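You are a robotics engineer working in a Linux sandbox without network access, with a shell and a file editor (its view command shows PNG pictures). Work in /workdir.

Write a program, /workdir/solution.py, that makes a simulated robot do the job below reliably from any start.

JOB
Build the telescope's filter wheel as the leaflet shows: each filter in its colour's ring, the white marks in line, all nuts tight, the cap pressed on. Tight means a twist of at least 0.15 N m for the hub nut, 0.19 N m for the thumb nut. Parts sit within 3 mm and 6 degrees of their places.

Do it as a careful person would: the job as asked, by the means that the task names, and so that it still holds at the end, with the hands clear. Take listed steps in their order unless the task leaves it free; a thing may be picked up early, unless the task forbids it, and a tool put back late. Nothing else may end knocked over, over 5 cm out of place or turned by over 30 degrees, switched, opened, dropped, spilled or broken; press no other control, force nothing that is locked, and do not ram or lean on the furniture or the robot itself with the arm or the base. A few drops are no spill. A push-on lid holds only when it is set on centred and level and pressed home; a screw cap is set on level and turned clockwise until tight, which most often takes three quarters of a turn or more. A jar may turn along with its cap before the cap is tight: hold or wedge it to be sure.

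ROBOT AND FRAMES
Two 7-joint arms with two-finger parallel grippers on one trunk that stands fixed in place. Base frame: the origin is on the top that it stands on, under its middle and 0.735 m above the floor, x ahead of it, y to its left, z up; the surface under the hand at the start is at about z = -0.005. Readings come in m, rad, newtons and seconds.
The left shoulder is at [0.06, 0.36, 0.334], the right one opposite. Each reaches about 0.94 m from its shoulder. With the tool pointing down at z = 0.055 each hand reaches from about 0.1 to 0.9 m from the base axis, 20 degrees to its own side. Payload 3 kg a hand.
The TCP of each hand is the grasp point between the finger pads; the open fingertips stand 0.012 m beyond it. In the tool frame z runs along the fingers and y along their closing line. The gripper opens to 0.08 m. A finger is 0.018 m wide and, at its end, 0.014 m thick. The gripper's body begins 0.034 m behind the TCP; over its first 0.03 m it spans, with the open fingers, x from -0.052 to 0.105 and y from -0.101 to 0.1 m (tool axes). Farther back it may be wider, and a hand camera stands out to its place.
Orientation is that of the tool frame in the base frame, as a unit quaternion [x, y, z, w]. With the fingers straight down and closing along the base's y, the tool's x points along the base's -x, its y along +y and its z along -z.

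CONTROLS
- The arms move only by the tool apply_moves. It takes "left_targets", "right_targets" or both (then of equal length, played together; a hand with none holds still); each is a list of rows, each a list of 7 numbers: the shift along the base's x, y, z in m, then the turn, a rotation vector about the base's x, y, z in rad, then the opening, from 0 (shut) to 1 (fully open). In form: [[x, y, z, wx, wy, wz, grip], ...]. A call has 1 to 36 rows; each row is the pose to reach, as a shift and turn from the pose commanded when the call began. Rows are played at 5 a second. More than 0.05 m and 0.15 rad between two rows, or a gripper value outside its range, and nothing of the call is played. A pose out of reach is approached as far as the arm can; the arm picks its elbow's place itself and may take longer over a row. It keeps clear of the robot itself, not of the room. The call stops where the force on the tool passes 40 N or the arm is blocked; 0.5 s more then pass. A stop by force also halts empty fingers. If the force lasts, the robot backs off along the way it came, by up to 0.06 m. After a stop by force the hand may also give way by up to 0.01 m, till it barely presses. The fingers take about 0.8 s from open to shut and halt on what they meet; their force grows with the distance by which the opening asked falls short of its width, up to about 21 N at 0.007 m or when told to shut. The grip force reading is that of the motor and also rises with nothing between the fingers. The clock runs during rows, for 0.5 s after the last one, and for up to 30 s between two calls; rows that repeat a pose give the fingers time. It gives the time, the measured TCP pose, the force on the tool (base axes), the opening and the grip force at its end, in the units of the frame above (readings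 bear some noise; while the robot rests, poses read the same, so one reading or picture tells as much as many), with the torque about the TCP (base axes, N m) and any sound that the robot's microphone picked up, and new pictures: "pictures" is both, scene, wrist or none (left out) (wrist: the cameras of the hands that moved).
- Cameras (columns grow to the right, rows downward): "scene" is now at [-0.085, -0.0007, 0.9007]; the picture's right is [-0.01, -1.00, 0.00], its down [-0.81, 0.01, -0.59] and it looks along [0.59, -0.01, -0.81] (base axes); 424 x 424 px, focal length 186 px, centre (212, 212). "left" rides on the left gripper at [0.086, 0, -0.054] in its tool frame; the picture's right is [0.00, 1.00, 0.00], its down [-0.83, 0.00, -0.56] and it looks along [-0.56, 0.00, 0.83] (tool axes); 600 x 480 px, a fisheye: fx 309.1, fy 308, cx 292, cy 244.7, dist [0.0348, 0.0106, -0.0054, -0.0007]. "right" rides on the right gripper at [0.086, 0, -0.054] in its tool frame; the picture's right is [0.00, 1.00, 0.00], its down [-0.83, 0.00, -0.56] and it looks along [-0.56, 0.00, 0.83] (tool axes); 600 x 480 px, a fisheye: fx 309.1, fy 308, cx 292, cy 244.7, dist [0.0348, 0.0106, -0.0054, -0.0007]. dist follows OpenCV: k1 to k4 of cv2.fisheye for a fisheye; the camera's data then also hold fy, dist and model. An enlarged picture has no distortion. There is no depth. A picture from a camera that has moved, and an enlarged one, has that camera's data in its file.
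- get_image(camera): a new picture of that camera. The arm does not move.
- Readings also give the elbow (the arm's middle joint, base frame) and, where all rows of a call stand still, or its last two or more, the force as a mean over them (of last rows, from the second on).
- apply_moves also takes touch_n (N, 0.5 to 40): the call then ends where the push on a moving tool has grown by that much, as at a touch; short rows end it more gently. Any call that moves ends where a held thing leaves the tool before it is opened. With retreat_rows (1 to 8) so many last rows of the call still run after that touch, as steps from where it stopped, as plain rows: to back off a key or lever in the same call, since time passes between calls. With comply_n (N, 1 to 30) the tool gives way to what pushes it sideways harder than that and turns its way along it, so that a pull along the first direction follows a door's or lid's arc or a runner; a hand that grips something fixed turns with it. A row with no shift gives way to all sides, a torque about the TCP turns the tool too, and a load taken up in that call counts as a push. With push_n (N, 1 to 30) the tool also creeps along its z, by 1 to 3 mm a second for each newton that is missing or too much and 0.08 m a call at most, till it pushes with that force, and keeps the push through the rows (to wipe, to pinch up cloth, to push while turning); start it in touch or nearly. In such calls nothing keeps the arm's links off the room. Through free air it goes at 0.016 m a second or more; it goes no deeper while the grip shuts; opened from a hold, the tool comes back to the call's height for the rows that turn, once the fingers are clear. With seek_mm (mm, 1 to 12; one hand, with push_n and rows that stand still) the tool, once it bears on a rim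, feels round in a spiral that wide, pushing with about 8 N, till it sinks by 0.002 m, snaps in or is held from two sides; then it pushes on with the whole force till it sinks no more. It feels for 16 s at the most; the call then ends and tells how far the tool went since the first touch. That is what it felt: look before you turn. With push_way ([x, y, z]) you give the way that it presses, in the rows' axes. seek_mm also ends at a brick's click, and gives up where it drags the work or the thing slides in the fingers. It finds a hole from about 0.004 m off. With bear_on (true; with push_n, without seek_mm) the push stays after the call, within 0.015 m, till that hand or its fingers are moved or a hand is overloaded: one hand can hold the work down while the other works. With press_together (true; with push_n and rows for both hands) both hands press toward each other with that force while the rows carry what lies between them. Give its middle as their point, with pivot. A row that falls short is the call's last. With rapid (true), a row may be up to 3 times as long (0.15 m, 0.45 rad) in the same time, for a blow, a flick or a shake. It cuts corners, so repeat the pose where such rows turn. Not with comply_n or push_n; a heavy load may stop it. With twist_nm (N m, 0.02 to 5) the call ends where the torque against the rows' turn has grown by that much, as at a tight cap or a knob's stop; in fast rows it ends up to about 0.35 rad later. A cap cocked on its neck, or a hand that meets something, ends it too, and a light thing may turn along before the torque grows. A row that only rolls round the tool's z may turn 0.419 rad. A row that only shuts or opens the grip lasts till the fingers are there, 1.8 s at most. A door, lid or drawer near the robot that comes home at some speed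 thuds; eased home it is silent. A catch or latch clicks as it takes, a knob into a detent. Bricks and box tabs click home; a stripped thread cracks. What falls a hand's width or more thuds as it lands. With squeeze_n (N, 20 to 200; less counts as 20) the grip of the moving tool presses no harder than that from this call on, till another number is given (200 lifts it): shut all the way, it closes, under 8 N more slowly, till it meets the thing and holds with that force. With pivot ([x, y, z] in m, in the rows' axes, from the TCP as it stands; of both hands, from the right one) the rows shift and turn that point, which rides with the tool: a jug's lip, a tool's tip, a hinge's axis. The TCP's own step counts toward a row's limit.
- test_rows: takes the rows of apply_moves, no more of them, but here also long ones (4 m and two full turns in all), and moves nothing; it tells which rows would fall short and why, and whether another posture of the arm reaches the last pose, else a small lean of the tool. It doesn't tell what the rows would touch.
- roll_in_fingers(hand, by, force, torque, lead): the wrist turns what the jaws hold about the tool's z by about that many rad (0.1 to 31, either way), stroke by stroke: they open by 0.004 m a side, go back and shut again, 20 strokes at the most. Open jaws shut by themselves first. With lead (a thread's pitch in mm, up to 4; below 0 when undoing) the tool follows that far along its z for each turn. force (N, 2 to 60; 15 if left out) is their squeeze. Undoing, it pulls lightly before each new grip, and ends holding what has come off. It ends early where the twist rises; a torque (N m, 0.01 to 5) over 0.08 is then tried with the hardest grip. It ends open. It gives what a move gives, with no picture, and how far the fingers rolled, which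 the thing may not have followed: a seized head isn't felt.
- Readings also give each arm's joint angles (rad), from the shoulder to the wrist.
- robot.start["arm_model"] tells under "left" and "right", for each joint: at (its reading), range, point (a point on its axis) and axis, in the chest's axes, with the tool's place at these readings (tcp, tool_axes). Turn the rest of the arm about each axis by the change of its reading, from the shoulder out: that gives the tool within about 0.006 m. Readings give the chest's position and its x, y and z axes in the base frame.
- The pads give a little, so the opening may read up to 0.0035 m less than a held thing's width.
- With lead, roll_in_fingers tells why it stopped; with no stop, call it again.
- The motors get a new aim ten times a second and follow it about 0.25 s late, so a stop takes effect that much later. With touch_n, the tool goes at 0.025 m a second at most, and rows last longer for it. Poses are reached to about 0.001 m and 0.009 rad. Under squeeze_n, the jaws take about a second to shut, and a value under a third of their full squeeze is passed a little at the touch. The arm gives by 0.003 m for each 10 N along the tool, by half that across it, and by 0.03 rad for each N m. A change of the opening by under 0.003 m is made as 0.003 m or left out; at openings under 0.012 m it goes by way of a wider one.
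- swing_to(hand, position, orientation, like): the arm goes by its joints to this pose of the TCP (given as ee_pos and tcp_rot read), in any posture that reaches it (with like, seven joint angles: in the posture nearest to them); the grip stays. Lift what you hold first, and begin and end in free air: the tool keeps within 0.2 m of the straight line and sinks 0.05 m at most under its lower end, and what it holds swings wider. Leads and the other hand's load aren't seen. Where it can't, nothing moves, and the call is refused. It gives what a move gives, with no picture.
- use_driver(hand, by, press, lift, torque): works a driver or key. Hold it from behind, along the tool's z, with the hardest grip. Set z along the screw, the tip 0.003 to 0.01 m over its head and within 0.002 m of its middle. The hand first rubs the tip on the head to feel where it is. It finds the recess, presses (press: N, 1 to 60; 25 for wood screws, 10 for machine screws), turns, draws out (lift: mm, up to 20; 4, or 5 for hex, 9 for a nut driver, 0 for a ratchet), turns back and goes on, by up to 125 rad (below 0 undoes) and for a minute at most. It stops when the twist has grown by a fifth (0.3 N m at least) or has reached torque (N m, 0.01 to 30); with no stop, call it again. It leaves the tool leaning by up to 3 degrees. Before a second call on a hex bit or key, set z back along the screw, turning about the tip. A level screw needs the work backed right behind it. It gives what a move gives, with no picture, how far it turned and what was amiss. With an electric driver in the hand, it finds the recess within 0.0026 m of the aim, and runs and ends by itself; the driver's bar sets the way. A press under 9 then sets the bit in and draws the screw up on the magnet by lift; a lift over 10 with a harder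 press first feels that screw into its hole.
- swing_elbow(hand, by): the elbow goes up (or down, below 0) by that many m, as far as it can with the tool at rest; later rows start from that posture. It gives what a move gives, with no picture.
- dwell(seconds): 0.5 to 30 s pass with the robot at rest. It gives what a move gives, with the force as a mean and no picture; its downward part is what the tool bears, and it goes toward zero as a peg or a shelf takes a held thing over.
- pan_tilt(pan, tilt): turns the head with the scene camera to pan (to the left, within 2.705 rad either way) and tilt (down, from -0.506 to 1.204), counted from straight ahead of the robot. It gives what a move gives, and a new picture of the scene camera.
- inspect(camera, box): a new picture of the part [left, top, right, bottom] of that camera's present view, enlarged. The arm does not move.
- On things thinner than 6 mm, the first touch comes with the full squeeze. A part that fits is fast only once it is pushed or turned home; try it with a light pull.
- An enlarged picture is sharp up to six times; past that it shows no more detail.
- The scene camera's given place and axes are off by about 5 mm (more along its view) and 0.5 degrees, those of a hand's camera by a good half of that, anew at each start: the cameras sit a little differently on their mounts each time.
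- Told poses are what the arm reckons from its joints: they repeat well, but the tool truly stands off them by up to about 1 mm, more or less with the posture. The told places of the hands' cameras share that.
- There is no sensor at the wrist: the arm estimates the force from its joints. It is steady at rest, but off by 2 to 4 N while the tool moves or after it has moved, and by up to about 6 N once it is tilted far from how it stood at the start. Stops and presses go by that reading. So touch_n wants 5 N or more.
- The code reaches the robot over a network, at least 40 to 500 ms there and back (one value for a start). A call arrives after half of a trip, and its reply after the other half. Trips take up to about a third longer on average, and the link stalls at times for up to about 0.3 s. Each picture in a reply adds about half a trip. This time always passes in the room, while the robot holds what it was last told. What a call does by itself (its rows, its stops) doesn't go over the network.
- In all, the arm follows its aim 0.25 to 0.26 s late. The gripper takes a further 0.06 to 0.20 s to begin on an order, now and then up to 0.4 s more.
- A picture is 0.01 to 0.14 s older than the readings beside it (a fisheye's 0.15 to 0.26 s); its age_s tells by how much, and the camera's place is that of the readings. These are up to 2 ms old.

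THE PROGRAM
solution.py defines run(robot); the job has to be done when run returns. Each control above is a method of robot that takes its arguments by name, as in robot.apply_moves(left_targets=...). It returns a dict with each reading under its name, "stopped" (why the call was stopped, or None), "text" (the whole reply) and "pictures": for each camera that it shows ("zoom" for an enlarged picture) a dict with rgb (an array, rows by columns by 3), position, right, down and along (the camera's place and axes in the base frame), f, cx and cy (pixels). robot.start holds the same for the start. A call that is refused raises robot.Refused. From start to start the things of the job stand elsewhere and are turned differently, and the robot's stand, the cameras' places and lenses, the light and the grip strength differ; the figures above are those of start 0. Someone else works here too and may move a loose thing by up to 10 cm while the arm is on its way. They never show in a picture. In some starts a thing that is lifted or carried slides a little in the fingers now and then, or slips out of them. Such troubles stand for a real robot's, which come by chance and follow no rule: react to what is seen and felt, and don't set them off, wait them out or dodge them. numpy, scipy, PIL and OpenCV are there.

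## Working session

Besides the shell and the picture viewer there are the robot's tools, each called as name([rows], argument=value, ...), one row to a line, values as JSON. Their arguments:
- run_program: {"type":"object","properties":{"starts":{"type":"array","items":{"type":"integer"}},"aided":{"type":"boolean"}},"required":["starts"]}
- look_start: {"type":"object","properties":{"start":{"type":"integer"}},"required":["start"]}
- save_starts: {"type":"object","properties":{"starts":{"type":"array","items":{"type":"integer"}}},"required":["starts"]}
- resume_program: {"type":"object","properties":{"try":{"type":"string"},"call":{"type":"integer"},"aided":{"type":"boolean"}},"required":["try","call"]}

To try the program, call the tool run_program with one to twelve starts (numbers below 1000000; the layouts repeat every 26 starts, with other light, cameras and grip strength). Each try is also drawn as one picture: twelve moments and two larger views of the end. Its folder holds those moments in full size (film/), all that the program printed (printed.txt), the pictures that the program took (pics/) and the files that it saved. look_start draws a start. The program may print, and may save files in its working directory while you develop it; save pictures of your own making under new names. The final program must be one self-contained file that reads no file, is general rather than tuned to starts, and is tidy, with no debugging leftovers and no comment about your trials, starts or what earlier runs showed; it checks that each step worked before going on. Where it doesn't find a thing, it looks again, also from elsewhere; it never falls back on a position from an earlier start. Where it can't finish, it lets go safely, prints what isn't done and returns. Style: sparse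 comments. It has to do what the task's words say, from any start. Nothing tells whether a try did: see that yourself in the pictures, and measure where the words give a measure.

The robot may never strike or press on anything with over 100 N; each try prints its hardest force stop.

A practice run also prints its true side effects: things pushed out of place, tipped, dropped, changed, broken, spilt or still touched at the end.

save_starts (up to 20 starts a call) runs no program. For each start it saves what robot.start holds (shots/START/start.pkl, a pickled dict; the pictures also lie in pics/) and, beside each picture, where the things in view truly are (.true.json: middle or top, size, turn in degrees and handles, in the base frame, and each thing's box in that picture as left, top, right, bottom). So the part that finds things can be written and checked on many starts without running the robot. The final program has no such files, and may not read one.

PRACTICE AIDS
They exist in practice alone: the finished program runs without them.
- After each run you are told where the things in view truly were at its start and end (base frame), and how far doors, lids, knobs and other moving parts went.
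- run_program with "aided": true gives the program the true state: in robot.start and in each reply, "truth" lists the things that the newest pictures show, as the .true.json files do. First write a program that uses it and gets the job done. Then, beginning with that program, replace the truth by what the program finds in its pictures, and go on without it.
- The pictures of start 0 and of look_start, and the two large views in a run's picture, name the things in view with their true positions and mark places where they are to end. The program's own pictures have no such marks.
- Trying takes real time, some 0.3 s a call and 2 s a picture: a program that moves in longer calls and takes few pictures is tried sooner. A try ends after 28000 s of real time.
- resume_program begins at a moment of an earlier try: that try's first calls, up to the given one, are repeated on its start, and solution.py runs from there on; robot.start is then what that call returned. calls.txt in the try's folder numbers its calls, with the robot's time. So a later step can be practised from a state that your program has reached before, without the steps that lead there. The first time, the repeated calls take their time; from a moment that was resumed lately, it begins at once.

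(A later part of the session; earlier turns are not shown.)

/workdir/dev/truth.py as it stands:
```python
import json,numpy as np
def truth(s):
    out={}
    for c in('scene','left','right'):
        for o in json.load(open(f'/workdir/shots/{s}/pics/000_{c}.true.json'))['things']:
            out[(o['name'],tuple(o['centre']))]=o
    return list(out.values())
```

```bash
cd /workdir && cat src/50_bench.py src/40_arm.py
```

```text
# ---------------------------------------------------------------- the bench: what is where, and room to move

class Part:
    """A part, where it was last seen, and its seat on the part that carries it.

    entry: the height over the seat at which it can first touch; proud: at which it comes to rest.
    reach: how far from a shoulder it is still easily fitted.
    """

    def __init__(self, name, shape, colour=None, base=None, seat=(0, 0, 0), entry=0.0, proud=0.0):
        self.name, self.shape, self.colour = name, shape, colour
        self.base, self.seat, self.entry, self.proud = base, frame(seat), entry, proud
        self.is_nut, self.hover = shape in (HUB_NUT, THUMB_NUT), 0.1 if shape.folds else 0.075
        self.reach = 0.785 if self.is_nut or shape.folds else 0.83
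        self.pose, self.missed, self.turned = np.eye(4), 0, 0.0
        self.known = self.felt = self.fell = False
        self.seated = self.done = base is None

    @property
    def goal(self):
        return self.base.pose @ self.seat

    def at_goal(self, pose):
        error = inverse(self.goal) @ pose
        return norm(error[:3, 3]) < 0.002 and max(lean_of(error), abs(yaw_of(error)) * bool(self.shape.folds)) < 0.08

    def stands_on(self, table):
        return abs(self.pose[2, 3] - table) < 0.004 and lean_of(self.pose) < 0.06


CARRY_HEIGHT, LEAFLET_MARGIN = 0.068, 0.008
YAWS = np.arange(24) * TURN / 24
GRIP_PLAY, RELEASE_PLAY = 0.012, 0.005

# Grips as (tilt against the part's axis, how far the pads stop short of it), the best first.
UPRIGHT = [(0.0, 0.0)]
FITTING = UPRIGHT + [(0.15, 0.0), (0.3, 0.0)]
FETCHING = FITTING + [(0.45, 0.0), (0.6, 0.0), (0.75, 0.0), (0.85, 0.0), (0.65, 0.004), (0.62, 0.007), (0.75, 0.007)]
OVERTURNED = [(np.pi + tilt, 0.0) for tilt in (0.0, 0.25, 0.5)]


def grip_on(shape, yaw, tilt, short=0.0):
    """The tool's pose in the frame of a part that it grips with the ends of its pads."""
    corner = PAD_HALF * (abs(np.cos(tilt)) + abs(np.sin(tilt)))
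    height = max(shape.tips - 0.6 * short, 0.0012) + corner if np.cos(tilt) > 0 else shape.height - 0.002 - corner
    return hand_pose(height * UP + short * heading(yaw), yaw, tilt) @ frame((0, 0, PAD_HALF - FINGERTIP))


class Bench:
    def __init__(self, robot):
        self.arms = [Arm(robot, side) for side in ("left", "right")]
        self.leaflet, self.margin = None, LEAFLET_MARGIN
        self.housing = housing = Part("housing", HOUSING)
        self.wheel = wheel = Part("wheel", WHEEL, None, housing, WHEEL_SEAT * UP, SPINDLE_TOP - WHEEL_SEAT)
        self.cover = cover = Part("cover", COVER, None, housing, COVER_SEAT * UP, STUD_TOP - COVER_SEAT)
        self.parts = [
            housing, wheel, Part("hub nut", HUB_NUT, "yellow", wheel, HUB_TOP * UP, 0.011, 0.006),
            *(Part(f"{colour} filter", FILTER, colour, wheel, ring, 0.006) for colour, ring in zip(COLOURS, RINGS)),
            cover,
            *(Part(f"thumb nut {k + 1}", THUMB_NUT, "yellow", cover, (*stud, PLATE_TOP), 0.014, 0.006)
              for k, stud in enumerate(STUDS)),
            Part("dust cap", CAP, "yellow", cover, (*TUBE, CAP_SEAT), TUBE_TOP - CAP_SEAT, 0.002)]

    @property
    def table(self):
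        return min(arm.table for arm in self.arms)

    def nearest_arm(self, point):
        return min(self.arms, key=lambda arm: arm.stretch(point))

    def stretch(self, point):
        return self.nearest_arm(point).stretch(point)

    def standing(self, but=None):
        held = [arm.held for arm in self.arms]
        return [part for part in self.parts if part.known and part is not but and part not in held]

    @property
    def top(self):
        """The uppermost large part of what is built up, by which all of that is seen."""
        return [part for part in self.parts if part.seated and part.shape.folds][-1]

    def joined(self, part):
        return [other for other in self.parts if other.seated] if part.seated else [part]

    def note(self, part, pose):
        change = pose @ inverse(part.pose)
        for other in self.joined(part):
            other.pose, other.known, other.missed = change @ other.pose, True, 0

    def forget(self, part, fell=False):
        part.fell |= fell
        for other in self.joined(part):
            other.known, other.felt = False, other.felt and other.fell

    def relax(self):
        """Goes back to the usual margins round the arms."""
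        self.margin = LEAFLET_MARGIN
        for arm in self.arms:
            arm.berth = 0.0

    def off_leaflet(self, points):
        if self.leaflet is None:
            return np.ones(np.shape(points)[:-1])
        x, y, z = np.moveaxis(carry(inverse(self.leaflet), points), -1, 0)
        profile = np.max([x, 0.866 * x + 0.5 * z - 0.004, z - SHEET_CORNERS[2][2], -STAND_DEPTH - x], 0)
        return np.hypot(np.maximum(profile, 0), np.maximum(np.abs(y) - SHEET_HALF, 0))

    def things(self, but=None):
        return [(part.shape, part.pose) for part in self.standing(but)]

    def strain(self, arm, tools, opening, things, load=None):
        """How awkward each pose is for the arm; endless where it is out of reach or hits something."""
        reached, joints = arm.postures(tools)
        reached &= np.array(tools)[:, 1, 3] * arm.outward > -0.25
        local, needs = hand_points(opening)
        points = np.array([carry(tool, local) for tool in tools])
        room = np.min([off_parts(points, things), 6 * (points[..., 2] - self.table),
                       self.off_leaflet(points) - 0.012], 0)
        middles, radii = arm.bulk(joints)
        clear = np.min([off_parts(middles - radii[:, None] * UP, things), middles[..., 2] - self.table - 0.025,
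                        self.off_leaflet(middles) - self.margin], 0)
        room = np.minimum((room - needs).min(1), (clear - radii).min(1) / 3)
        if load is not None:
            room = np.minimum(room, self.off_leaflet([carry(tool, load) for tool in tools]).min(1))
        cost = (np.maximum(0.01 - room, 0) / 0.004 + 2 * np.maximum(1.2 - joints[:, 3], 0)
                + 0.05 * (joints[:, 6] - arm.limits[:, 6].mean()) ** 2)
        return np.where(reached & (room > 0.002), cost, np.inf)

    def strain_now(self, arm, tools):
        load = carry(arm.hold, arm.held.shape.edges[::4, :3]) if arm.held else None
        return self.strain(arm, tools, max(arm.gap, arm.opening), self.things(), load)

    def routes(self, arm, goal):
        """Ways to a pose over all parts: low ones first, straight or turning the hand on the way."""
        hang = 0.018
        if arm.held:
            hang = arm.aim[2, 3] - carry(arm.aim @ arm.hold, [0 * UP, arm.held.shape.height * UP])[:, 2].min()
        for extra in (0, 0.04, 0.09, 0.16, 0.25):
            start, end = (shifted(pose, max(0, arm.table + CARRY_HEIGHT + hang + extra - pose[2, 3]) * UP)
                          for pose in (arm.aim, goal))
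            yield [start, end]
            halfway = (start[:3, 3] + end[:3, 3]) / 2
            middles = [np.r_[(arm.shoulder + stretch * heading(arm.bearing(halfway) + swing))[:2], halfway[2]]
                       for stretch in (0.48, 0.6, 0.72) for swing in (-0.4, 0, 0.4)]
            for middle in sorted(middles, key=lambda middle: norm(middle - halfway)):
                yield [start, *(shifted(pose, middle - pose[:3, 3]) for pose in (start, end)), end]

    def go(self, arm, goal):
        for route in self.routes(arm, goal):
            across = [pose for leg in zip(route, route[1:]) for pose in arm.glide(*leg, 0.04)]
            if np.isfinite(self.strain_now(arm, across)).all():
                if arm.play(arm.glide(arm.aim, route[0], 0.03) + across + arm.glide(route[-1], goal, 0.03)):
                    raise Setback("the arm was stopped on its way")
                if goal[2, 3] > arm.table + CARRY_HEIGHT:
                    middles, radii = arm.bulk(arm.joints[None])
                    arm.raise_elbow(0.01 if (self.off_leaflet(middles) - radii).min() < 0.1 else 0.06)
                return
        raise Setback("there is no clear way")

    def park(self, arm):
        pose = hand_pose((0.52, 0.47 * arm.outward, 0.33), 0, 0.35)
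        if norm(arm.aim[:3, 3] - pose[:3, 3]) > 0.02:
            self.go(arm, pose)

    def travel(self, arm, goal):
        for other in self.arms:
            if other is not arm:
                self.park(other)
        self.go(arm, goal)

    def grip_costs(self, arm, part, pose, grips, play):
        """The strain of each grip round a part, where the hand can also hover over it; a hidden view adds to it."""
        tools, others = pose @ grips, self.things(but=part)
        costs = self.strain(arm, tools, part.shape.width + play, others + [(part.shape, pose)])
        if np.isfinite(costs).any():
            hovering = shifted(tools, (arm.table + part.hover - pose[2, 3]) * UP)
            costs[np.isinf(self.strain(arm, hovering, part.shape.width + play, []))] = np.inf
            sight = np.linspace(carry(pose, part.shape.middle), (hovering @ arm.lens_in_tool)[:, :3, 3], 40)
            costs += 0.8 * (off_parts(sight[4:20], others).min(0) < 0)
        return costs

    def plan_carry(self, part, start, end, kinds, arms=None):
        """The arm and grip that take a part most easily from one pose to another, or None."""
        least, plan = np.inf, None
        for rank, kind in enumerate(kinds):
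            grips = np.array([grip_on(part.shape, yaw, *kind) for yaw in YAWS])
            for arm in (arms or self.arms) if rank < least else []:
                costs = rank + self.grip_costs(arm, part, start, grips, GRIP_PLAY)
                if np.isfinite(costs).any():
                    leaving = self.grip_costs(arm, part, end, grips, RELEASE_PLAY)
                    costs += 2 * (leaving if part.shape.folds else leaving.min())
                if costs.min() < least:
                    least, plan = costs.min(), (arm, grips[costs.argmin()])
        return plan

    def free_spots(self, part, near, table):
        """Poses on the table with room all round for a part, the nearest first."""
        spots = np.array(list(itertools.product(np.arange(0.3, 0.82, 0.02), np.arange(-0.46, 0.48, 0.02), [table])))
        room = np.minimum(off_parts(spots, self.things(but=part)), self.off_leaflet(spots) - 0.03)
        spots = spots[room > part.shape.radius + (0.012 if part.shape.folds else 0.025)]
        return [level(*spot, yaw_of(near)) for spot in spots[np.argsort(norm(spots - near[:3, 3]))]]


# ---------------------------------------------------------------- arms

def hand_pose(position, yaw, tilt=0.0):
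    """Fingers down and the camera toward the robot, turned by yaw; tilt raises the camera's side."""
    return level(*position, yaw) @ frame(turn=(0, np.pi + tilt, 0))


def block(low, high, step):
    return np.array(list(itertools.product(
        *(np.linspace(a, b, 2 + int(abs(b - a) / step)) for a, b in zip(low, high)))))


FULL_GAP, FINGERTIP, PAD_HALF = 0.08, 0.012, 0.009
CREEP_PER_NEWTON, TABLE_GUESS = 0.00047, -0.005
FINGER = np.vstack([block((-PAD_HALF, 0, -0.008), (PAD_HALF, 0.014, FINGERTIP), 0.012),
                    block((-0.01, 0.028, -0.034), (0.01, 0.028, -0.018), 0.015)])
PALM = np.vstack([block((-0.02, -0.098, -0.034), (0.02, 0.098, -0.034), 0.012)[::2],
                  block((-0.025, -0.098, -0.09), (0.025, 0.098, -0.06), 0.1),
                  block((0.065, -0.012, -0.075), (0.1, 0.012, -0.04), 0.02),
                  block((-0.048, -0.03, -0.08), (-0.035, 0.03, -0.048), 0.04)])


def hand_points(opening):
    """Points on the hand in the tool's frame, and how much room each one needs."""
    finger = FINGER + (0, opening / 2, 0)
    return np.vstack([finger, finger * (1, -1, 1), PALM]), np.repeat([0, 0.008], [2 * len(FINGER), len(PALM)])


class Arm:
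    def __init__(self, robot, side):
        self.robot, self.side = robot, side
        start = robot.start
        model = start["arm_model"][side]
        chest, rest = frame(start["chest position"]), frame(model["tcp"])
        chest[:3, :3], rest[:3, :3] = np.transpose(start["chest axes"]), np.transpose(model["tool_axes"])
        self.rest_tool, self.rest_joints = chest @ rest, np.array(model["at"])
        self.pivots, self.axes = carry(chest, model["point"]), unit(model["axis"] @ chest[:3, :3].T)
        self.limits = np.transpose(model["range"]) + [[0.12], [-0.12]]
        self.limits[0, 3] = 0.6
        self.shoulder = self.pivots[0]
        self.outward = np.sign(self.shoulder[1])
        self.heard = ""
        self.read(start)
        self.aim, self.opening, self.still = self.tool, FULL_GAP, False
        self.mount, self.lens, self.white = np.eye(4), start["pictures"][side], np.ones(3)
        self.lens_in_tool = inverse(self.tool) @ Shot(self.lens, self.mount, self.tool, self.gap).told
        self.held = self.hold = None
        self.table, self.berth = TABLE_GUESS, 0.0

    def read(self, reply):
        position, turn, self.gap, self.elbow, self.joints = (
            np.array(reply[f"{self.side}_{name}"])
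            for name in ("ee_pos", "tcp_rot", "finger_gap", "elbow", "joint angles"))
        self.tool = frame(position, Rotation.from_quat(turn).as_rotvec())
        self.heard += " ".join(line for line in reply["text"].splitlines() if line.startswith("heard"))
        self.still = False
        return reply

    # -- geometry

    def bearing(self, point):
        return np.arctan2(point[1] - self.shoulder[1], point[0] - self.shoulder[0])

    def stretch(self, point):
        return norm(np.asarray(point)[..., :2] - self.shoulder[:2])

    def middle_yaw(self, point):
        return self.bearing(point) + self.outward * self.limits[:, 6].mean()

    def wrist_yaw(self, pose):
        """The hand's yaw, counted on without a jump over the whole range of the wrist."""
        middle = self.middle_yaw(pose[:3, 3])
        return middle + wrap(np.arctan2(-pose[0, 1], pose[1, 1]) - middle)

    def chain(self, joints):
        """Tool poses, joint points and joint axes for rows of joint angles."""
        link = np.tile(np.eye(4), (len(joints), 1, 1))
        pivots, axes = [], []
        for pivot, axis, angle in zip(self.pivots, self.axes, (joints - self.rest_joints).T):
            pivots.append(link[:, :3, :3] @ pivot + link[:, :3, 3])
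            axes.append(link[:, :3, :3] @ axis)
            step = np.tile(np.eye(4), (len(joints), 1, 1))
            step[:, :3, :3] = Rotation.from_rotvec(angle[:, None] * axis).as_matrix()
            step[:, :3, 3] = pivot - step[:, :3, :3] @ pivot
            link = link @ step
        return link @ self.rest_tool, np.stack(pivots, 1), np.stack(axes, 1)

    def postures(self, poses):
        """For each pose: whether the arm reaches it with its elbow on top, and with which angles."""
        poses = np.asarray(poses)
        joints = np.tile([0, 0.5, 0, 1.7, 0, 1.0, 0], (len(poses), 1))
        bearings = self.bearing(poses[:, :3, 3].T)
        joints[:, 0] = -self.outward * bearings
        joints[:, 6] = self.outward * ([self.wrist_yaw(pose) for pose in poses] - bearings)
        for _ in range(16):
            tools, pivots, axes = self.chain(joints)
            turns = Rotation.from_matrix(poses[:, :3, :3] @ tools[:, :3, :3].swapaxes(1, 2)).as_rotvec()
            miss = np.hstack([poses[:, :3, 3] - tools[:, :3, 3], 0.3 * turns])
            slopes = np.dstack([np.cross(axes, tools[:, None, :3, 3] - pivots), 0.3 * axes])
            slopes[:, 2] = 0
            step = np.linalg.solve(slopes @ slopes.swapaxes(1, 2) + 1e-4 * np.eye(7), slopes @ miss[..., None])[..., 0]
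            joints = np.clip(joints + step / np.maximum(1, norm(step) / 0.7)[:, None], *self.limits)
        return norm(miss) < 0.0005, joints

    def bulk(self, joints):
        """Balls that cover wrist, forearm and elbow: their middles for each posture, and their radii."""
        tools, pivots, axes = self.chain(joints)
        elbow, wrist, flange = pivots[:, 3], pivots[:, 5], pivots[:, 6]
        forearm = axes[:, 4] * np.sign(((elbow - wrist) * axes[:, 4]).sum(1))[:, None]
        # The nearer the forearm is to the tool's direction, the more freely the wrist swings round the tool.
        doubt = np.clip(0.06 / (np.abs(joints[:, 5:6]) + 0.01) - 0.14, 0, 0.4)
        swings = [Rotation.from_rotvec(k * doubt * axes[:, 6]) for k in (-1, 0, 1)]
        balls = [(tools[:, :3, 3] - back * tools[:, :3, 2], 0.05) for back in (0.11, 0.16, 0.21, 0.25)]
        balls += [(flange + swing.apply(wrist + aside * axes[:, 5] - flange) + back * forearm, 0.035 if back else 0.052)
                  for swing in swings for aside in (-0.075, 0, 0.075) for back in (0, 0.06, 0.11, 0.16)]
        balls += [(wrist + back * forearm, 0.064) for back in (0.2, 0.26, 0.32)]
        balls += [(elbow + aside * axes[:, 3], 0.062) for aside in (-0.06, 0, 0.06)]
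        middles, radii = zip(*balls)
        return np.stack(middles, 1), np.array(radii) + self.berth

    # -- moves

    def glide(self, start, end, step=0.045):
        """Poses on the straight way from start to end, turning the way that the wrist allows."""
        first, last = self.wrist_yaw(start), self.wrist_yaw(end)
        upright = level(0, 0, 0, -first) @ start
        upright[:3, 3] = 0
        lean = turn_between(upright, level(0, 0, 0, -last) @ end)
        shift = end[:3, 3] - start[:3, 3]
        count = 1 + int(max(norm(shift) / step, (abs(last - first) + norm(lean)) / 0.14))
        return [level(*start[:3, 3] + k * shift, first + k * (last - first)) @ frame(turn=k * lean) @ upright
                for k in np.arange(1, count + 1) / count]

    def play(self, poses, **options):
        """Moves through the poses and tells whether that was stopped.

        Rows count from the commanded pose, which is never told: aim is kept as an estimate of it.
        """
        for first in range(0, len(poses), 20):
            batch = poses[first:first + 20]
            rows = [[*pose[:3, 3] - self.aim[:3, 3], *turn_between(self.aim, pose), self.opening / FULL_GAP]
                    for pose in batch]
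            reply = self.read(self.robot.apply_moves(**{f"{self.side}_targets": np.round(rows, 6).tolist()}, **options))
            shift, turn = self.tool[:3, 3] - batch[-1][:3, 3], turn_between(batch[-1], self.tool)
            if "push_n" in options and not reply["stopped"]:
                self.aim = shifted(batch[-1], (shift[2] - CREEP_PER_NEWTON * options["push_n"]) * UP)
            elif reply["stopped"] or norm(shift) > 0.002 or norm(turn) > 0.03:
                self.aim = self.tool
            else:
                share = 0.4 if norm(rows[-1][:3]) > 0.01 else 0.0
                self.aim = nudged(batch[-1], share * shift, share * turn)
            if "leant on" in reply["text"]:
                self.berth = 0.012
                raise Setback("the arm touched something")
            if reply["stopped"]:
                return True
        return False

    def move(self, pose, step=0.03, **options):
        start = shifted(self.aim, (self.tool - self.aim)[2, 3] * UP)
        return self.play(self.glide(start, pose, step), **options)

    def wiggle(self, pose):
        """Works a part that has caught on a rim at this pose to and fro, sinking slowly, till it slips on."""
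        along, across = (heading(self.wrist_yaw(pose) + yaw) for yaw in (0, TURN / 4))
        way = [shifted(pose, height * UP - 0.002 * np.cos(0.7 * k) * along + 0.0012 * np.sin(0.43 * k) * across)
               for k, height in enumerate(np.linspace(0.001, -0.0025, 39))]
        self.play(way + [shifted(pose, -0.0025 * UP)])

    def rise(self, height, step=0.02, **options):
        return self.move(shifted(self.aim, height * UP), step, **options)

    def feel_down(self, pose):
        """Goes to the pose and on till something is touched; gives how far above the pose that was."""
        self.move(shifted(pose, -0.004 * UP), 0.003, touch_n=7)
        return self.tool[2, 3] - pose[2, 3]

    def press(self, force, rows=8, **options):
        self.play([self.aim] * rows, push_n=force, push_way=[0, 0, -1], **options)

    def open_to(self, opening):
        self.opening = min(float(opening), FULL_GAP)
        self.read(self.robot.apply_moves(**{f"{self.side}_targets": [[0.0] * 6 + [self.opening / FULL_GAP]]}))

    def raise_elbow(self, slack):
        """Brings the arm back to the posture for which room is checked, in steps that hardly move the tool."""
        reached, joints = self.postures([self.aim])
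        change = np.abs(joints[0] - self.joints).max()
        if reached[0] and change < 1.6 and norm(self.chain(joints)[1][0, 3] - self.elbow) > slack:
            stay = {"position": self.aim[:3, 3].tolist(),
                    "orientation": Rotation.from_matrix(self.aim[:3, :3]).as_quat().tolist()}
            with contextlib.suppress(self.robot.Refused):
                for like in np.linspace(self.joints, joints[0], 2 + int(change / 0.4))[1:].tolist():
                    self.read(self.robot.swing_to(hand=self.side, like=like, **stay))

    def settle(self):
        if not self.still:
            self.read(self.robot.dwell(seconds=0.5))
        self.still = True

    # -- pictures

    def camera(self, tool):
        camera = Camera(self.lens, tool @ self.lens_in_tool, self.mount, tool, self.gap)
        camera.screens = [(self.held.shape, tool @ self.hold)] if self.held else []
        return camera

    def shoot(self, point=None, radius=None):
        """A picture of the hand's camera, enlarged to the given radius round a point if that fits."""
        self.settle()
        camera = self.camera(self.tool)
        half = np.inf if point is None else self.lens["f"] * np.arctan(radius / norm(point - camera.eye))
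        if half < 190:
            size = np.array(self.lens["rgb"].shape[1::-1])
            middle = np.clip(camera.project(point), half, size - half)
            box = [int(edge) for edge in (*middle - half, *middle + half)]
            picture = self.robot.inspect(camera=self.side, box=box)["pictures"]["zoom"]
        else:
            picture = self.robot.get_image(camera=self.side)["pictures"][self.side]
        shot = Shot(picture, self.mount, self.tool, self.gap)
        shot.screens, shot.white = camera.screens, self.white
        return shot
```

```bash
cd /workdir && cat src/30_vision.py; cat dev/lib.py; cat dev/dbg.py
```

```text
# ---------------------------------------------------------------- pictures

def tint_of(hue, saturation):
    return saturation * np.exp(1j * np.radians(hue))


TINTS = {"blue": tint_of(221, 0.58), "purple": tint_of(270, 0.45), "black": tint_of(0, 0.03),
         "red": tint_of(1, 0.62), "yellow": tint_of(46, 0.7), "green": tint_of(135, 0.52)}


def behind_cylinders(points, eye, solids, margin):
    hidden = np.zeros(len(points), bool)
    rays = eye - points
    for x, y, radius, foot, top in solids:
        enter, leave = np.sort(([[foot - min(margin, 0)], [top + margin]] - points[:, 2]) / (rays[:, 2] + 1e-9), 0)
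        enter = np.maximum(enter, 0)
        to_axis = (x, y) - points[:, :2]
        nearest = np.clip((to_axis * rays[:, :2]).sum(1) / (norm(rays[:, :2]) ** 2 + 1e-12), enter, leave)
        hidden |= (leave > 0) & (norm(rays[:, :2] * nearest[:, None] - to_axis) < radius + margin)
    return hidden


def behind_box(points, eye, low, high):
    rays = points - eye + 1e-12
    first, second = (np.array(low) - eye) / rays, (np.array(high) - eye) / rays
    enter, leave = np.minimum(first, second).max(-1), np.maximum(first, second).min(-1)
    return (enter < leave) & (enter < 1) & (leave > 0)


class Camera:
    """A hand camera where it stands: told pose, measured error of the mount, lens, and the hand."""

    def __init__(self, lens, told, mount, tool, gap):
        self.lens, self.told, self.mount, self.tool, self.gap = lens, told, mount, tool, gap
        self.screens, self.white = [], np.ones(3)

    @property
    def pose(self):
        return self.told @ self.mount

    @property
    def eye(self):
        return self.pose[:3, 3]

    def project(self, points):
        x, y, z = np.moveaxis(carry(inverse(self.pose), points), -1, 0)
        lens = self.lens
        if lens.get("model") == "fisheye":
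            off_axis = np.hypot(x, y) + 1e-12
            angle = np.minimum(np.arctan2(off_axis, z), 1.4)
            scale = angle * np.polyval([*lens["dist"][::-1], 1], angle ** 2) / off_axis
        else:
            scale = 1 / np.maximum(z, 1e-4)
        return np.stack([lens["cx"] - 0.5 + lens["f"] * scale * x,
                         lens["cy"] - 0.5 + lens.get("fy", lens["f"]) * scale * y], -1)

    def sees(self, points):
        """Which points lie in the picture, and neither behind the hand nor behind a screen."""
        pixels = self.project(points)
        size = np.array(self.lens["rgb"].shape[1::-1])
        seen = ((pixels > 3) & (pixels < size - 4)).all(-1)
        seen &= unit(points - self.eye) @ self.pose[:3, 2] > np.cos(1.04)
        to_tool = inverse(self.tool)
        local, eye = carry(to_tool, points), carry(to_tool, self.eye)
        seen &= ~behind_box(local, eye, (-0.03, -0.11, -0.1), (0.026, 0.11, -0.032))
        for side in (-1, 1):
            inner = self.gap / 2 + 0.0005
            for thick, front in ((0.018, 0.013), (0.03, -0.008)):
                seen &= ~behind_box(local, eye, (-0.012, side * inner, -0.04),
                                    (0.012, side * (inner + thick), front))
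        for shape, pose in self.screens:
            back = inverse(pose)
            seen &= ~behind_cylinders(carry(back, points), carry(back, self.eye), shape.solids, 0.0015)
        return seen


class Shot(Camera):
    def __init__(self, picture, mount, tool, gap):
        told = frame(picture["position"])
        told[:3, :3] = np.stack([picture["right"], picture["down"], picture["along"]], 1)
        super().__init__(picture, told, mount, tool, gap)
        self.image = cv2.GaussianBlur(np.asarray(picture["rgb"], np.float32), (0, 0), 0.8)

    def colours(self, points):
        """The picture at a grid of points (rows by columns by 3)."""
        pixels = self.project(points).astype(np.float32)
        return cv2.remap(self.image, pixels, None, cv2.INTER_LINEAR, borderMode=cv2.BORDER_REPLICATE)

    def tints(self, points):
        hsv = cv2.cvtColor(self.colours(points) / np.float32(self.white), cv2.COLOR_RGB2HSV)
        return tint_of(hsv[..., 0], hsv[..., 1])

    def likeness(self, grid, colour):
        seen = self.sees(grid.reshape(-1, 3)).reshape(grid.shape[:2])
        return seen * np.exp(-(abs(self.tints(grid) - TINTS[colour]) / 0.3) ** 2)

    def facing_edges(self, shape, pose):
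        eye = carry(inverse(pose), self.eye)
        edges = shape.edges if eye[2] > 0 else shape.all_edges
        edges = edges[~behind_cylinders(edges[:, :3], eye, shape.solids, -0.0006)]
        return np.hstack([carry(pose, edges[:, :3]), edges[:, 3:] @ pose[:3, :3].T])

    def visible_edges(self, shape, pose):
        edges = self.facing_edges(shape, pose)
        return edges[self.sees(edges[:, :3])]

    def edge_map(self, grid):
        """The strength and direction of the picture's edges, redrawn on a level grid."""
        view = 22 * np.sqrt(self.colours(grid) + 12)
        seen = self.sees(grid.reshape(-1, 3)).reshape(grid.shape[:2])
        along_x, along_y = (cv2.Sobel(view, cv2.CV_32F, *order) / 4 for order in ((0, 1), (1, 0)))
        field = np.dstack([(along_x ** 2 - along_y ** 2).sum(2), (2 * along_x * along_y).sum(2)])
        field *= (seen / ((along_x ** 2 + along_y ** 2).sum(2) + 25 ** 2))[..., None]
        return cv2.GaussianBlur(field, (0, 0), 0.8)

    def stencil(self, shape, pose, centre, half, step):
        """What a shape would give in an edge map round centre."""
        edges = self.facing_edges(shape, pose)
        rays = edges[:, :3] - self.eye
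        cells = np.rint((self.eye + rays * (centre[2] - self.eye[2]) / rays[:, 2:] - centre)[:, :2] / step)
        inside = (np.abs(cells) <= half).all(1)
        x, y, _ = unit(edges[:, 3:] - rays * edges[:, 5:] / rays[:, 2:])[inside].T
        stencil = np.zeros((2 * half + 1, 2 * half + 1, 2), np.float32)
        np.add.at(stencil, tuple(cells[inside].astype(int).T + half), np.stack([y * y - x * x, -2 * x * y], 1))
        return stencil


def edge_offsets(shot, shape, pose, reach):
    """For each visible edge sample: how far across the line of sight the picture has that edge."""
    edges = shot.visible_edges(shape, pose)
    points, tangents = edges[:, :3], edges[:, 3:]
    pixel = norm(pose[:3, 3] - shot.eye) / shot.lens["f"]
    if not len(points):
        return points, points, np.zeros(0), np.zeros(0), pixel
    across = unit(np.cross(points - shot.eye, tangents))
    step = max(reach / 10, 0.5 * pixel)
    ticks = np.arange(-12, 13)
    grid = points[:, None] + across[:, None] * (ticks * step)[:, None]
    profile = sum(shot.colours(grid + k * pixel * tangents[:, None]) for k in (-3, -1, 1, 3)) / 4
    profile = 22 * np.sqrt(profile + 12)
    slope = norm(profile[:, 2:] - profile[:, :-2]) * max(1.0, pixel / step)
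    before, middle, after = slope[:, :-2], slope[:, 1:-1], slope[:, 2:]
    peaks = middle * (middle >= before) * (middle > after)
    best = np.arange(len(points)), np.argmax(np.sqrt(peaks) * np.exp(-0.5 * (ticks[2:-2] / 8) ** 2), 1)
    between = 0.5 * (before - after)[best] / ((before - 2 * middle + after)[best] - 1e-6)
    offsets = (best[1] - 10 + np.clip(between, -0.5, 0.5)) * step
    return points, across, offsets, np.clip((peaks[best] - 4) / 12, 0, 1), pixel


RESTING = (0.02, 0.02, 0.0001, 1e-5, 1e-5, 0.2)
LEVEL = (0.02, 0.02, 0.005, 0.001, 0.001, 0.2)
NEARBY = (0.003, 0.003, 0.0003, 0.05, 0.05, 0.05)
LOOSE = (0.01, 0.01, 0.01, 0.1, 0.1, 0.1)


def fit(shots, shape, pose, spread, reach, calibrate=False):
    """The pose at which the shape's edges meet those in the shots, and the share that do.

    spread is the trust in the given pose (shift, then turn). With calibrate, the error of the
    shots' common mount is fitted too.
    """
    prior = np.r_[spread, [0.003] * 3, [0.006] * 3, [0.0002] * (3 * len(shots))]
    prior[6:12] *= 1 if calibrate else 1e-6
    prior[12:] *= 1 if len(shots) > 1 else 1e-6
    total = np.zeros(len(prior))
    start, mount, share = pose, shots[0].mount, 0.0
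    for window in np.geomspace(reach, 0.0005, 7):
        slopes, misses, weights, scales = [], [], [], []
        for k, shot in enumerate(shots):
            own = slice(12 + 3 * k, 15 + 3 * k)
            points, across, offsets, weight, pixel = edge_offsets(shot, shape, shifted(pose, total[own]), window)
            slope = np.zeros((len(points), len(prior)))
            slope[:, :3] = slope[:, own] = across
            slope[:, 3:6] = np.cross(points - pose[:3, 3], across)
            slope[:, 6:9] = -across @ shot.pose[:3, :3]
            slope[:, 9:12] = -np.cross(points - shot.eye, across) @ shot.pose[:3, :3]
            slopes.append(slope)
            misses.append(offsets)
            weights.append(weight)
            scales.append(np.full(len(points), max(window / 4, 0.7 * pixel)))
        slope, miss, weight, scale = (np.concatenate(x) for x in (slopes, misses, weights, scales))
        if len(miss) < 20:
            return pose, 0.0
        change = np.zeros(len(prior))
        for _ in range(6):
            rest = (miss - slope @ change) / scale
            trust = weight / (1 + rest ** 2) / (2 * scale) ** 2
            change = np.linalg.solve(slope.T @ (slope * trust[:, None]) + np.diag(prior ** -2),
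                                     slope.T @ (trust * miss) - total / prior ** 2)
        total += change
        pose = nudged(start, total[:3], total[3:6])
        share = np.mean((np.abs(rest) < 2) & (weight > 0.1))
        if calibrate:
            for shot in shots:
                shot.mount = mount @ frame(total[6:9], total[9:12])
    return pose, share


def sweep(shots, shape, poses, span, step, colour=None):
    """Yields the poses, shifted level within span, at which the edges match; the best first, with its score."""
    centre = carry(poses[0], shape.middle) - shape.middle + np.median(shape.edges[:, 2]) * UP
    half = int((shape.radius + 0.012) / step)
    steps = np.arange(-round(span / step) - half, round(span / step) + half + 1) * step
    shifts = np.stack(np.meshgrid(steps, steps, [0.0], indexing="ij"), -1)[:, :, 0]
    maps = [shot.edge_map(centre + shifts) for shot in shots]
    scores = np.dstack([sum(cv2.matchTemplate(edge_map, shot.stencil(shape, pose, centre, half, step), cv2.TM_CCORR)
                            for shot, edge_map in zip(shots, maps)) for pose in poses])
    if colour:
        likeness = cv2.GaussianBlur(sum(shot.likeness(centre + shifts, colour) for shot in shots), (0, 0), 0.008 / step)
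        scores += 0.4 * len(shape.edges) * likeness[half:-half, half:-half, None]
    shifts, axes = shifts[half:-half, half:-half], np.array(poses)[:, :3, 2]
    while scores.max() > 0:
        row, column, best = np.unravel_index(scores.argmax(), scores.shape)
        found = shifted(poses[best], shifts[row, column])
        count = sum(max(len(shot.visible_edges(shape, found)), 0.3 * len(shape.edges)) for shot in shots)
        yield found, scores[row, column, best] / count
        near = norm(shifts - shifts[row, column]) < 1.5 * shape.radius
        scores[near] *= axes @ axes[best] < 0.9


def match(shot, shape, pose, span=0.012):
    """The pose of a level part near the given one, and how well it shows there (0 to 1)."""
    poses = spun(pose, np.linspace(-0.16, 0.16, 11) if shape.folds else [0])
    pose, score = next(sweep([shot], shape, poses, span, 0.0013 if shape.folds else 0.0007), (pose, 0.0))
    pose, share = fit([shot], shape, pose, LEVEL if shape.folds else RESTING, 0.002)
    return pose, (score + share) / 2


def alike_poses(shape, pose):
    return spun(pose, np.arange(shape.folds) * TURN / shape.folds)


def attitudes(shape):
    """The ways in which a part may lie after a fall, as poses round its middle."""
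    leans = (0, 0.15, 0.3) if shape.folds else np.linspace(0, np.pi, 13)
    yaws = np.arange(0, TURN / shape.folds, 0.087) if shape.folds else [0]
    return [pose for lean in leans for way in np.linspace(0, TURN, round(1 + 24 * np.sin(lean)), endpoint=False)
            for pose in spun(frame(turn=lean * heading(way)) @ frame(-shape.middle), yaws)]


def distinct(shape, guesses, apart, alike=-1.0):
    """The guesses without those that lie near an earlier one and have a like axis."""
    kept = []
    for pose, score in guesses:
        middle, axis = carry(pose, shape.middle), pose[:3, 2]
        if all(norm(middle - place) > apart or axis @ other < alike for place, other in kept):
            kept.append((middle, axis))
            yield pose, score


def match_fallen(shots, shape, colour, place, span):
    """Poses of a part that may lie anyhow and on other things, with their quality; the best first."""
    def showing(pose):
        return np.mean([shot.sees(shot.facing_edges(shape, pose)[:, :3]).mean() for shot in shots])

    def sunk(pose):
        waist = carry(pose, shape.middle) + circle(0.9 * shape.radius, 0, 12)[:, :3]
        return np.mean(off_parts(waist, shots[0].screens) < 0) > 0.6

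    step, ways, looks = 0.003 if shape.folds else 0.0013, attitudes(shape), KNURLED.get(shape, shape)
    guesses = [guess for height in shape.height / 2 + np.arange(0, 0.055, 0.004) for guess in
               itertools.islice(sweep(shots, looks, shifted(ways, place + height * UP), span, step, colour), 30)]
    guesses = [guess for guess in guesses if not sunk(guess[0])]
    guesses.sort(key=lambda guess: -guess[1] * showing(guess[0]))
    variants = alike_poses(shape, np.eye(4)) if shape.folds else [np.eye(4), shape.overturned]
    found = []
    for rough, _ in itertools.islice(distinct(shape, guesses, 0.006, 0.9), 20 if shape.folds else 80):
        for variant in variants:
            pose, share = fit(shots, shape, rough @ variant, LOOSE, 0.004)
            if share > 0.4 and not sunk(pose):
                _, score = next(sweep(shots, looks, [pose], 0, step / 2), (pose, 0.0))
                # The upright cap's edges are among those of the overturned one, so the latter gets a lead.
                lead = 0.05 * (shape is CAP and pose[2, 2] < 0)
                found.append((pose, min(showing(pose) / 0.65, 1) * (score + 2 * share) / 3 + lead))
    return sorted(found, key=lambda guess: -guess[1])


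def colour_at(shot, points):
    points = points[shot.sees(points)]
    if not len(points):
        return None
    tints = shot.tints(points[None])[0]
    tint = tints[abs(tints) >= np.percentile(abs(tints), 35)].mean()
    return min(TINTS, key=lambda name: abs(tint - TINTS[name]))


def colour_of(shot, shape, pose):
    """The colour of a small round part, from the near side of its wall and the face that shows."""
    _, _, radius, foot, top = shape.solids[0]
    x, y, z = carry(inverse(pose), shot.eye)
    near, far = (top, foot) if z > 0 else (foot, top)
    wall = circle(radius, (far + 2 * near) / 3, 20, arc=np.arctan2(y, x) + np.array([-1, 1]))
    points = carry(pose, np.vstack([wall, circle(radius - 0.002, near, 24)])[:, :3])
    # The lower half of a nut mirrors what it lies on.
    return colour_at(shot, points[points[:, 2].argsort()[-22:]] if shape in KNURLED else points)


def paint_share(shot, shape, pose):
    return np.mean([colour_at(shot, carry(pose, spots[:, :3])) == colour for spots, colour in shape.paint])


def find_leaflet(shot, table):
    """The leaflet's pose, by its pattern of paper and drawings, and how well its outline shows."""
    marks = [(y, up, -1.0) for y in (-0.134, 0, 0.134) for up in (0.045, 0.135, 0.215)]
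    marks += [(y, up, 1.0) for y in (-0.19, -0.067, 0.06, 0.192) for up in (0.06, 0.105, 0.145, 0.24)]
    marks += [(y, up, -0.5) for y in (-0.232, 0.232) for up in (0.02, 0.08, 0.14)]
    marks += [(y, up, tone) for y in (-0.065, 0.065, 0.19) for up, tone in ((-0.02, -0.5), (0.02, 1.0))]
    points, tones = np.array([on_sheet(y, up) for y, up, _ in marks]), np.array(marks)[:, 2]
    places = np.array(list(itertools.product(np.arange(0.15, 0.7, 0.012), np.arange(-0.5, 0.5, 0.012), [table])))
    guesses = []
    for yaw in np.arange(-0.6, 0.6, 0.06):
        grid = places[:, None] + carry(level(0, 0, 0, yaw), points)
        seen = shot.sees(grid.reshape(-1, 3)).reshape(grid.shape[:2])
        light, tone = (seen * (x - (seen * x).sum(1, keepdims=True) / (seen.sum(1, keepdims=True) + 1e-9))
                       for x in (np.log(shot.colours(grid).min(2) + 40), tones))
        scores = (light * tone).sum(1) / (norm(light) + 0.3)
        guesses.append((scores.max(), level(*places[scores.argmax()], yaw)))
    return fit([shot], LEAFLET, max(guesses, key=lambda guess: guess[0])[1], LEVEL, 0.02)


import glob,sys,json,pickle
sys.path.insert(0,'/workdir/dev')
for _f in sorted(glob.glob('/workdir/src/*.py')): exec(compile(open(_f).read(),_f,'exec'))
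from mont import mont
from truth import truth
np.set_printoptions(suppress=True,linewidth=170,precision=4)
def loadpic(f):
    p=json.load(open(f[:-4]+'.json')); p['rgb']=cv2.imread(f)[...,::-1].copy()
    for k in('position','right','down','along'): p[k]=np.array(p[k])
    return p
def qpose(p,q): return frame(p,Rotation.from_quat(q).as_rotvec())
def overlay(shot,items,text=''):
    im=np.ascontiguousarray(shot.lens['rgb'][...,::-1]).copy()
    for (shape,pose),col in zip(items,[(0,255,0),(255,0,255),(255,255,0),(0,128,255)]*9):
        for u in shot.project(shot.visible_edges(shape,pose)[:,:3]): cv2.circle(im,(int(u[0]*16),int(u[1]*16)),20,col,-1,cv2.LINE_AA,4)
    cv2.putText(im,text,(4,22),0,.7,(255,255,0),2)
    return im
def show(p): return '[%.2f %.2f %.2f] yaw %.2f lean %.2f'%(*(p[:3,3]*1e3),np.degrees(yaw_of(p)),np.degrees(lean_of(p)))
def startshots(s):
    d=pickle.load(open(f'/workdir/shots/{s}/start.pkl','rb'))
    return {h:Shot(d['pictures'][h],np.eye(4),qpose(d[h+'_ee_pos'],d[h+'_tcp_rot']),.08) for h in('left','right')}
def tpose(o):
    p=level(*o['centre'][:2],o['foot_top_z'][0],np.radians(o['yaw']))
    return p@level(0,.011,0) if o['name']=='wheel housing' else p

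def survey(run):
    d=pickle.load(open(run+'/survey.pkl','rb')); fs=[f for f in sorted(glob.glob(run+'/pics/*.png')) if '/000_' not in f]
    assert len(fs)==len(d['shots'])
    for s,f in zip(d['shots'],fs):
        s['shot']=Shot(dict(s['lens'],rgb=cv2.imread(f)[...,::-1].copy()),np.eye(4),s['tool'],.08); s['file']=f
    T=[]
    for o in d['truth']:
        if not any(o['name']==p['name'] and norm(np.array(o['centre'])-p['centre'])<.02 for p in T): T.append(o)
    return d['shots'],T

def runshots(run):
    d=pickle.load(open(run+'/shots.pkl','rb')); fs=sorted([f for f in glob.glob(run+'/pics/*.png') if '/000_' not in f],key=lambda f:int(f.split('/')[-1].split('_')[0]))
    fs=[f for f in fs if 'scene' not in f][-len(d):]
    def get(i):
        s=d[i]; sh=Shot(dict(s['lens'],rgb=cv2.imread(fs[i])[...,::-1].copy()),s['mount'],s['tool'],s['gap']); sh.white=s['white']; sh.info=s; sh.file=fs[i]; return sh
    return get,len(d)
def P(x,y,z,yaw=0): return level(x/1e3,y/1e3,z/1e3,np.radians(yaw))
def sheet(ims,cols=3,w=500,h=450,name='/workdir/dev/m.png'):
    out=[]
    for im in ims:
        k=min(w/im.shape[1],h/im.shape[0]); r=cv2.resize(im,None,fx=k,fy=k,interpolation=cv2.INTER_AREA); c=np.zeros((h,w,3),np.uint8); c[:r.shape[0],:r.shape[1]]=r[:h,:w]; out.append(c)
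    while len(out)%cols: out.append(out[0]*0)
    cv2.imwrite(name,np.vstack([np.hstack(out[i:i+cols]) for i in range(0,len(out),cols)]))
def crop(sh,p,items=(),r=.03,text=''):
    u=sh.project(np.array(p)); h=int(sh.lens['f']*r/norm(p-sh.eye)); k=400/(2*h)
    im=cv2.warpAffine(np.ascontiguousarray(sh.lens['rgb'][...,::-1]),np.array([[k,0,200-k*u[0]],[0,k,200-k*u[1]]]),(400,400),flags=cv2.INTER_CUBIC)
    for (shape,pose),col in zip(items,[(0,255,0),(255,0,255)]):
        for v in (sh.project(sh.visible_edges(shape,pose)[:,:3])-u)*k+200: cv2.circle(im,(int(v[0]*16),int(v[1]*16)),20,col,-1,cv2.LINE_AA,4)
    cv2.putText(im,text,(4,22),0,.7,(255,255,0),2); return im
import sys,time,pickle,traceback
np.set_printoptions(suppress=True,linewidth=250,precision=2)
_LOG=open('log.txt','w'); _S={'n':0,'t':0,'pic':0,'d':0,'truth':[]}; _SHOTS=[]; _J=[]
def show(p): return '[%.1f %.1f %.1f y%.1f l%.1f]'%(*(p[:3,3]*1e3),np.degrees(yaw_of(p)),np.degrees(lean_of(p)))
def _f(x):
    if isinstance(x,np.ndarray) and x.shape==(4,4): return show(x)
    if isinstance(x,np.ndarray) and x.ndim==1 and len(x)>3: return '%d values %.2f..%.2f'%(len(x),x[0],x[-1])
    if isinstance(x,Part): return x.name
    if isinstance(x,Arm): return x.side
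    if isinstance(x,Shot): return 'pic%d'%x.number
    if isinstance(x,Shape): return ([k for k,v in globals().items() if v is x]+['shape'])[0]
    if isinstance(x,(float,np.floating)): return '%.4g'%x
    if isinstance(x,(tuple,list)): return '('+' '.join(map(_f,x))+')' if len(x)<5 else '(..)'
    return str(x)[:30]
def log(*a): print('%4d %6.1f '%(_S['n'],_S['t'])+' '*_S['d'],*a,file=_LOG,flush=True)
class Spy:
    def __init__(s,r): s.r=r; s.start=r.start; s.Refused=r.Refused
    def __getattr__(s,k):
        f=getattr(s.r,k)
        def g(**kw):
            o=f(**kw); _S['n']+=1; _S['t']=o.get('time_s') or _S['t']
            _J.append((_S['n'],[(o[a+'_joint angles'],o[a+'_ee_pos'],o[a+'_tcp_rot']) for a in('left','right')])) if 'left_joint angles' in o else 0
            if o.get('truth'): _S['truth']=o['truth']
            h=kw.get('hand') or ('left' if 'left_targets' in kw else 'right')
            x=[l[:90] for l in o['text'].split('\n') if not l.startswith(('left_','right_','chest','head','time_s','left joints','right joints','stopped','picture'))]
            if k not in('dwell','inspect','get_image','test_rows'):
                log('#',h[0],k.replace('apply_moves',''),*['%s=%s'%(a,b) for a,b in kw.items() if 'targets' not in a and a not in('hand','push_way')],np.array(o[h+'_ee_pos'])*1e3,'q7 %.2f'%o[h+'_joint angles'][6],'F',*o[h+'_contact_force'],'Mz',o[h+'_moment'][2],'gap %.1f'%(o[h+'_finger_gap']*1e3),('STOP '+o['stopped'].split(':')[-1][:50]) if o['stopped'] else '',*x)
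            elif any('heard' in l for l in x): log('#',k,*x)
            return o
        return g
def _wrap(owner,name,enter=True):
    f=owner[name] if isinstance(owner,dict) else getattr(owner,name,None)
    if f is None: return
    def g(*a,**k):
        args=' '.join(_f(x) for x in (a if isinstance(owner,dict) else a[1:]))
        if enter: log('>',name,args)
        _S['d']+=1
        try: r=f(*a,**k)
        finally: _S['d']-=1
        if r is not None and not(name=='fit' and sys._getframe(1).f_code.co_name in('match','<listcomp>','<genexpr>','match_fallen') or name=='fit' and a[-1] in(.005,.004)): log('<',name,'' if enter else args,'=',_f(r))
        return r
    if isinstance(owner,dict): owner[name]=g
    else: setattr(owner,name,g)
for _n in('match','fit','find_leaflet'): _wrap(globals(),_n,False)
for _c,_skip in((Job,('check_grip','best_placing','persist','build','clear_hands','let_go','approach','locate','fit_up_to')),(Finder,('view_pose','screened','viewpoints','candidates','calibration_views','views_round','guesses'))):
    for _n in list(vars(_c)):
        if not _n.startswith('_') and _n not in _skip and callable(vars(_c)[_n]) and not isinstance(vars(_c)[_n],staticmethod): _wrap(_c,_n)
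_wrap(Arm,'feel_down',False)
_shoot=Arm.shoot
def _sh(self,*a,**k):
    s=_shoot(self,*a,**k); s.number=len(_SHOTS)
    _SHOTS.append(dict(side=self.side,lens={k:v for k,v in s.lens.items() if k!='rgb'},tool=s.tool,mount=s.mount,gap=s.gap,white=s.white,truth=_S['truth'],call=_S['n'],hold=self.hold if self.held else None,table=self.table)); return s
Arm.shoot=_sh
def _init(self,*a): Exception.__init__(self,*a); log('!! SETBACK',*a)
Setback.__init__=_init
_run=run
def run(robot):
    t=time.time()
    try: _run(Spy(robot))
    finally: pickle.dump(_J,open('joints.pkl','wb')); pickle.dump(_SHOTS,open('shots.pkl','wb')); print('real %.0f s, cpu %.0f, %d pictures'%(time.time()-t,time.process_time(),len(_SHOTS)))
def _state(job):
    b=job.bench
    return dict(leaflet=b.leaflet,parts=[{k:getattr(p,k) for k in('pose','known','seated','done','felt','missed')} for p in b.parts],
      arms=[{k:getattr(a,k) for k in('mount','table','white','aim','opening')} for a in b.arms])
_fp=Job.fit_part
def _fit_part(self,part):
    pickle.dump(_state(self),open('state_%d.pkl'%_S['n'],'wb')); return _fp(self,part)
Job.fit_part=_fit_part
def restore(robot,file):
    st=dict(pickle.load(open('/workdir/shots/0/start.pkl','rb'))); st.update(robot.start)
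    st['pictures']={h:robot.get_image(camera=h)['pictures'][h] for h in('left','right')}
    robot.start=st; job=Job(robot); s=pickle.load(open(file,'rb')); job.bench.leaflet=s['leaflet']
    for o,d in zip(job.bench.parts+job.bench.arms,s['parts']+s['arms']): vars(o).update(d)
    return job
_mf=match_fallen
def match_fallen(shots,*a):
    r=_mf(shots,*a); log('fallen',a[-1],_f(shots),*[_f(x) for x in r[:3]]); _CASES.append(dict(pics=[s.number for s in shots],shape=_f(a[0]),args=a[1:],screens=[(_f(s),p) for s,p in shots[0].screens],result=r)); pickle.dump(_CASES,open('cases.pkl','wb')); return r
_CASES=[]
```

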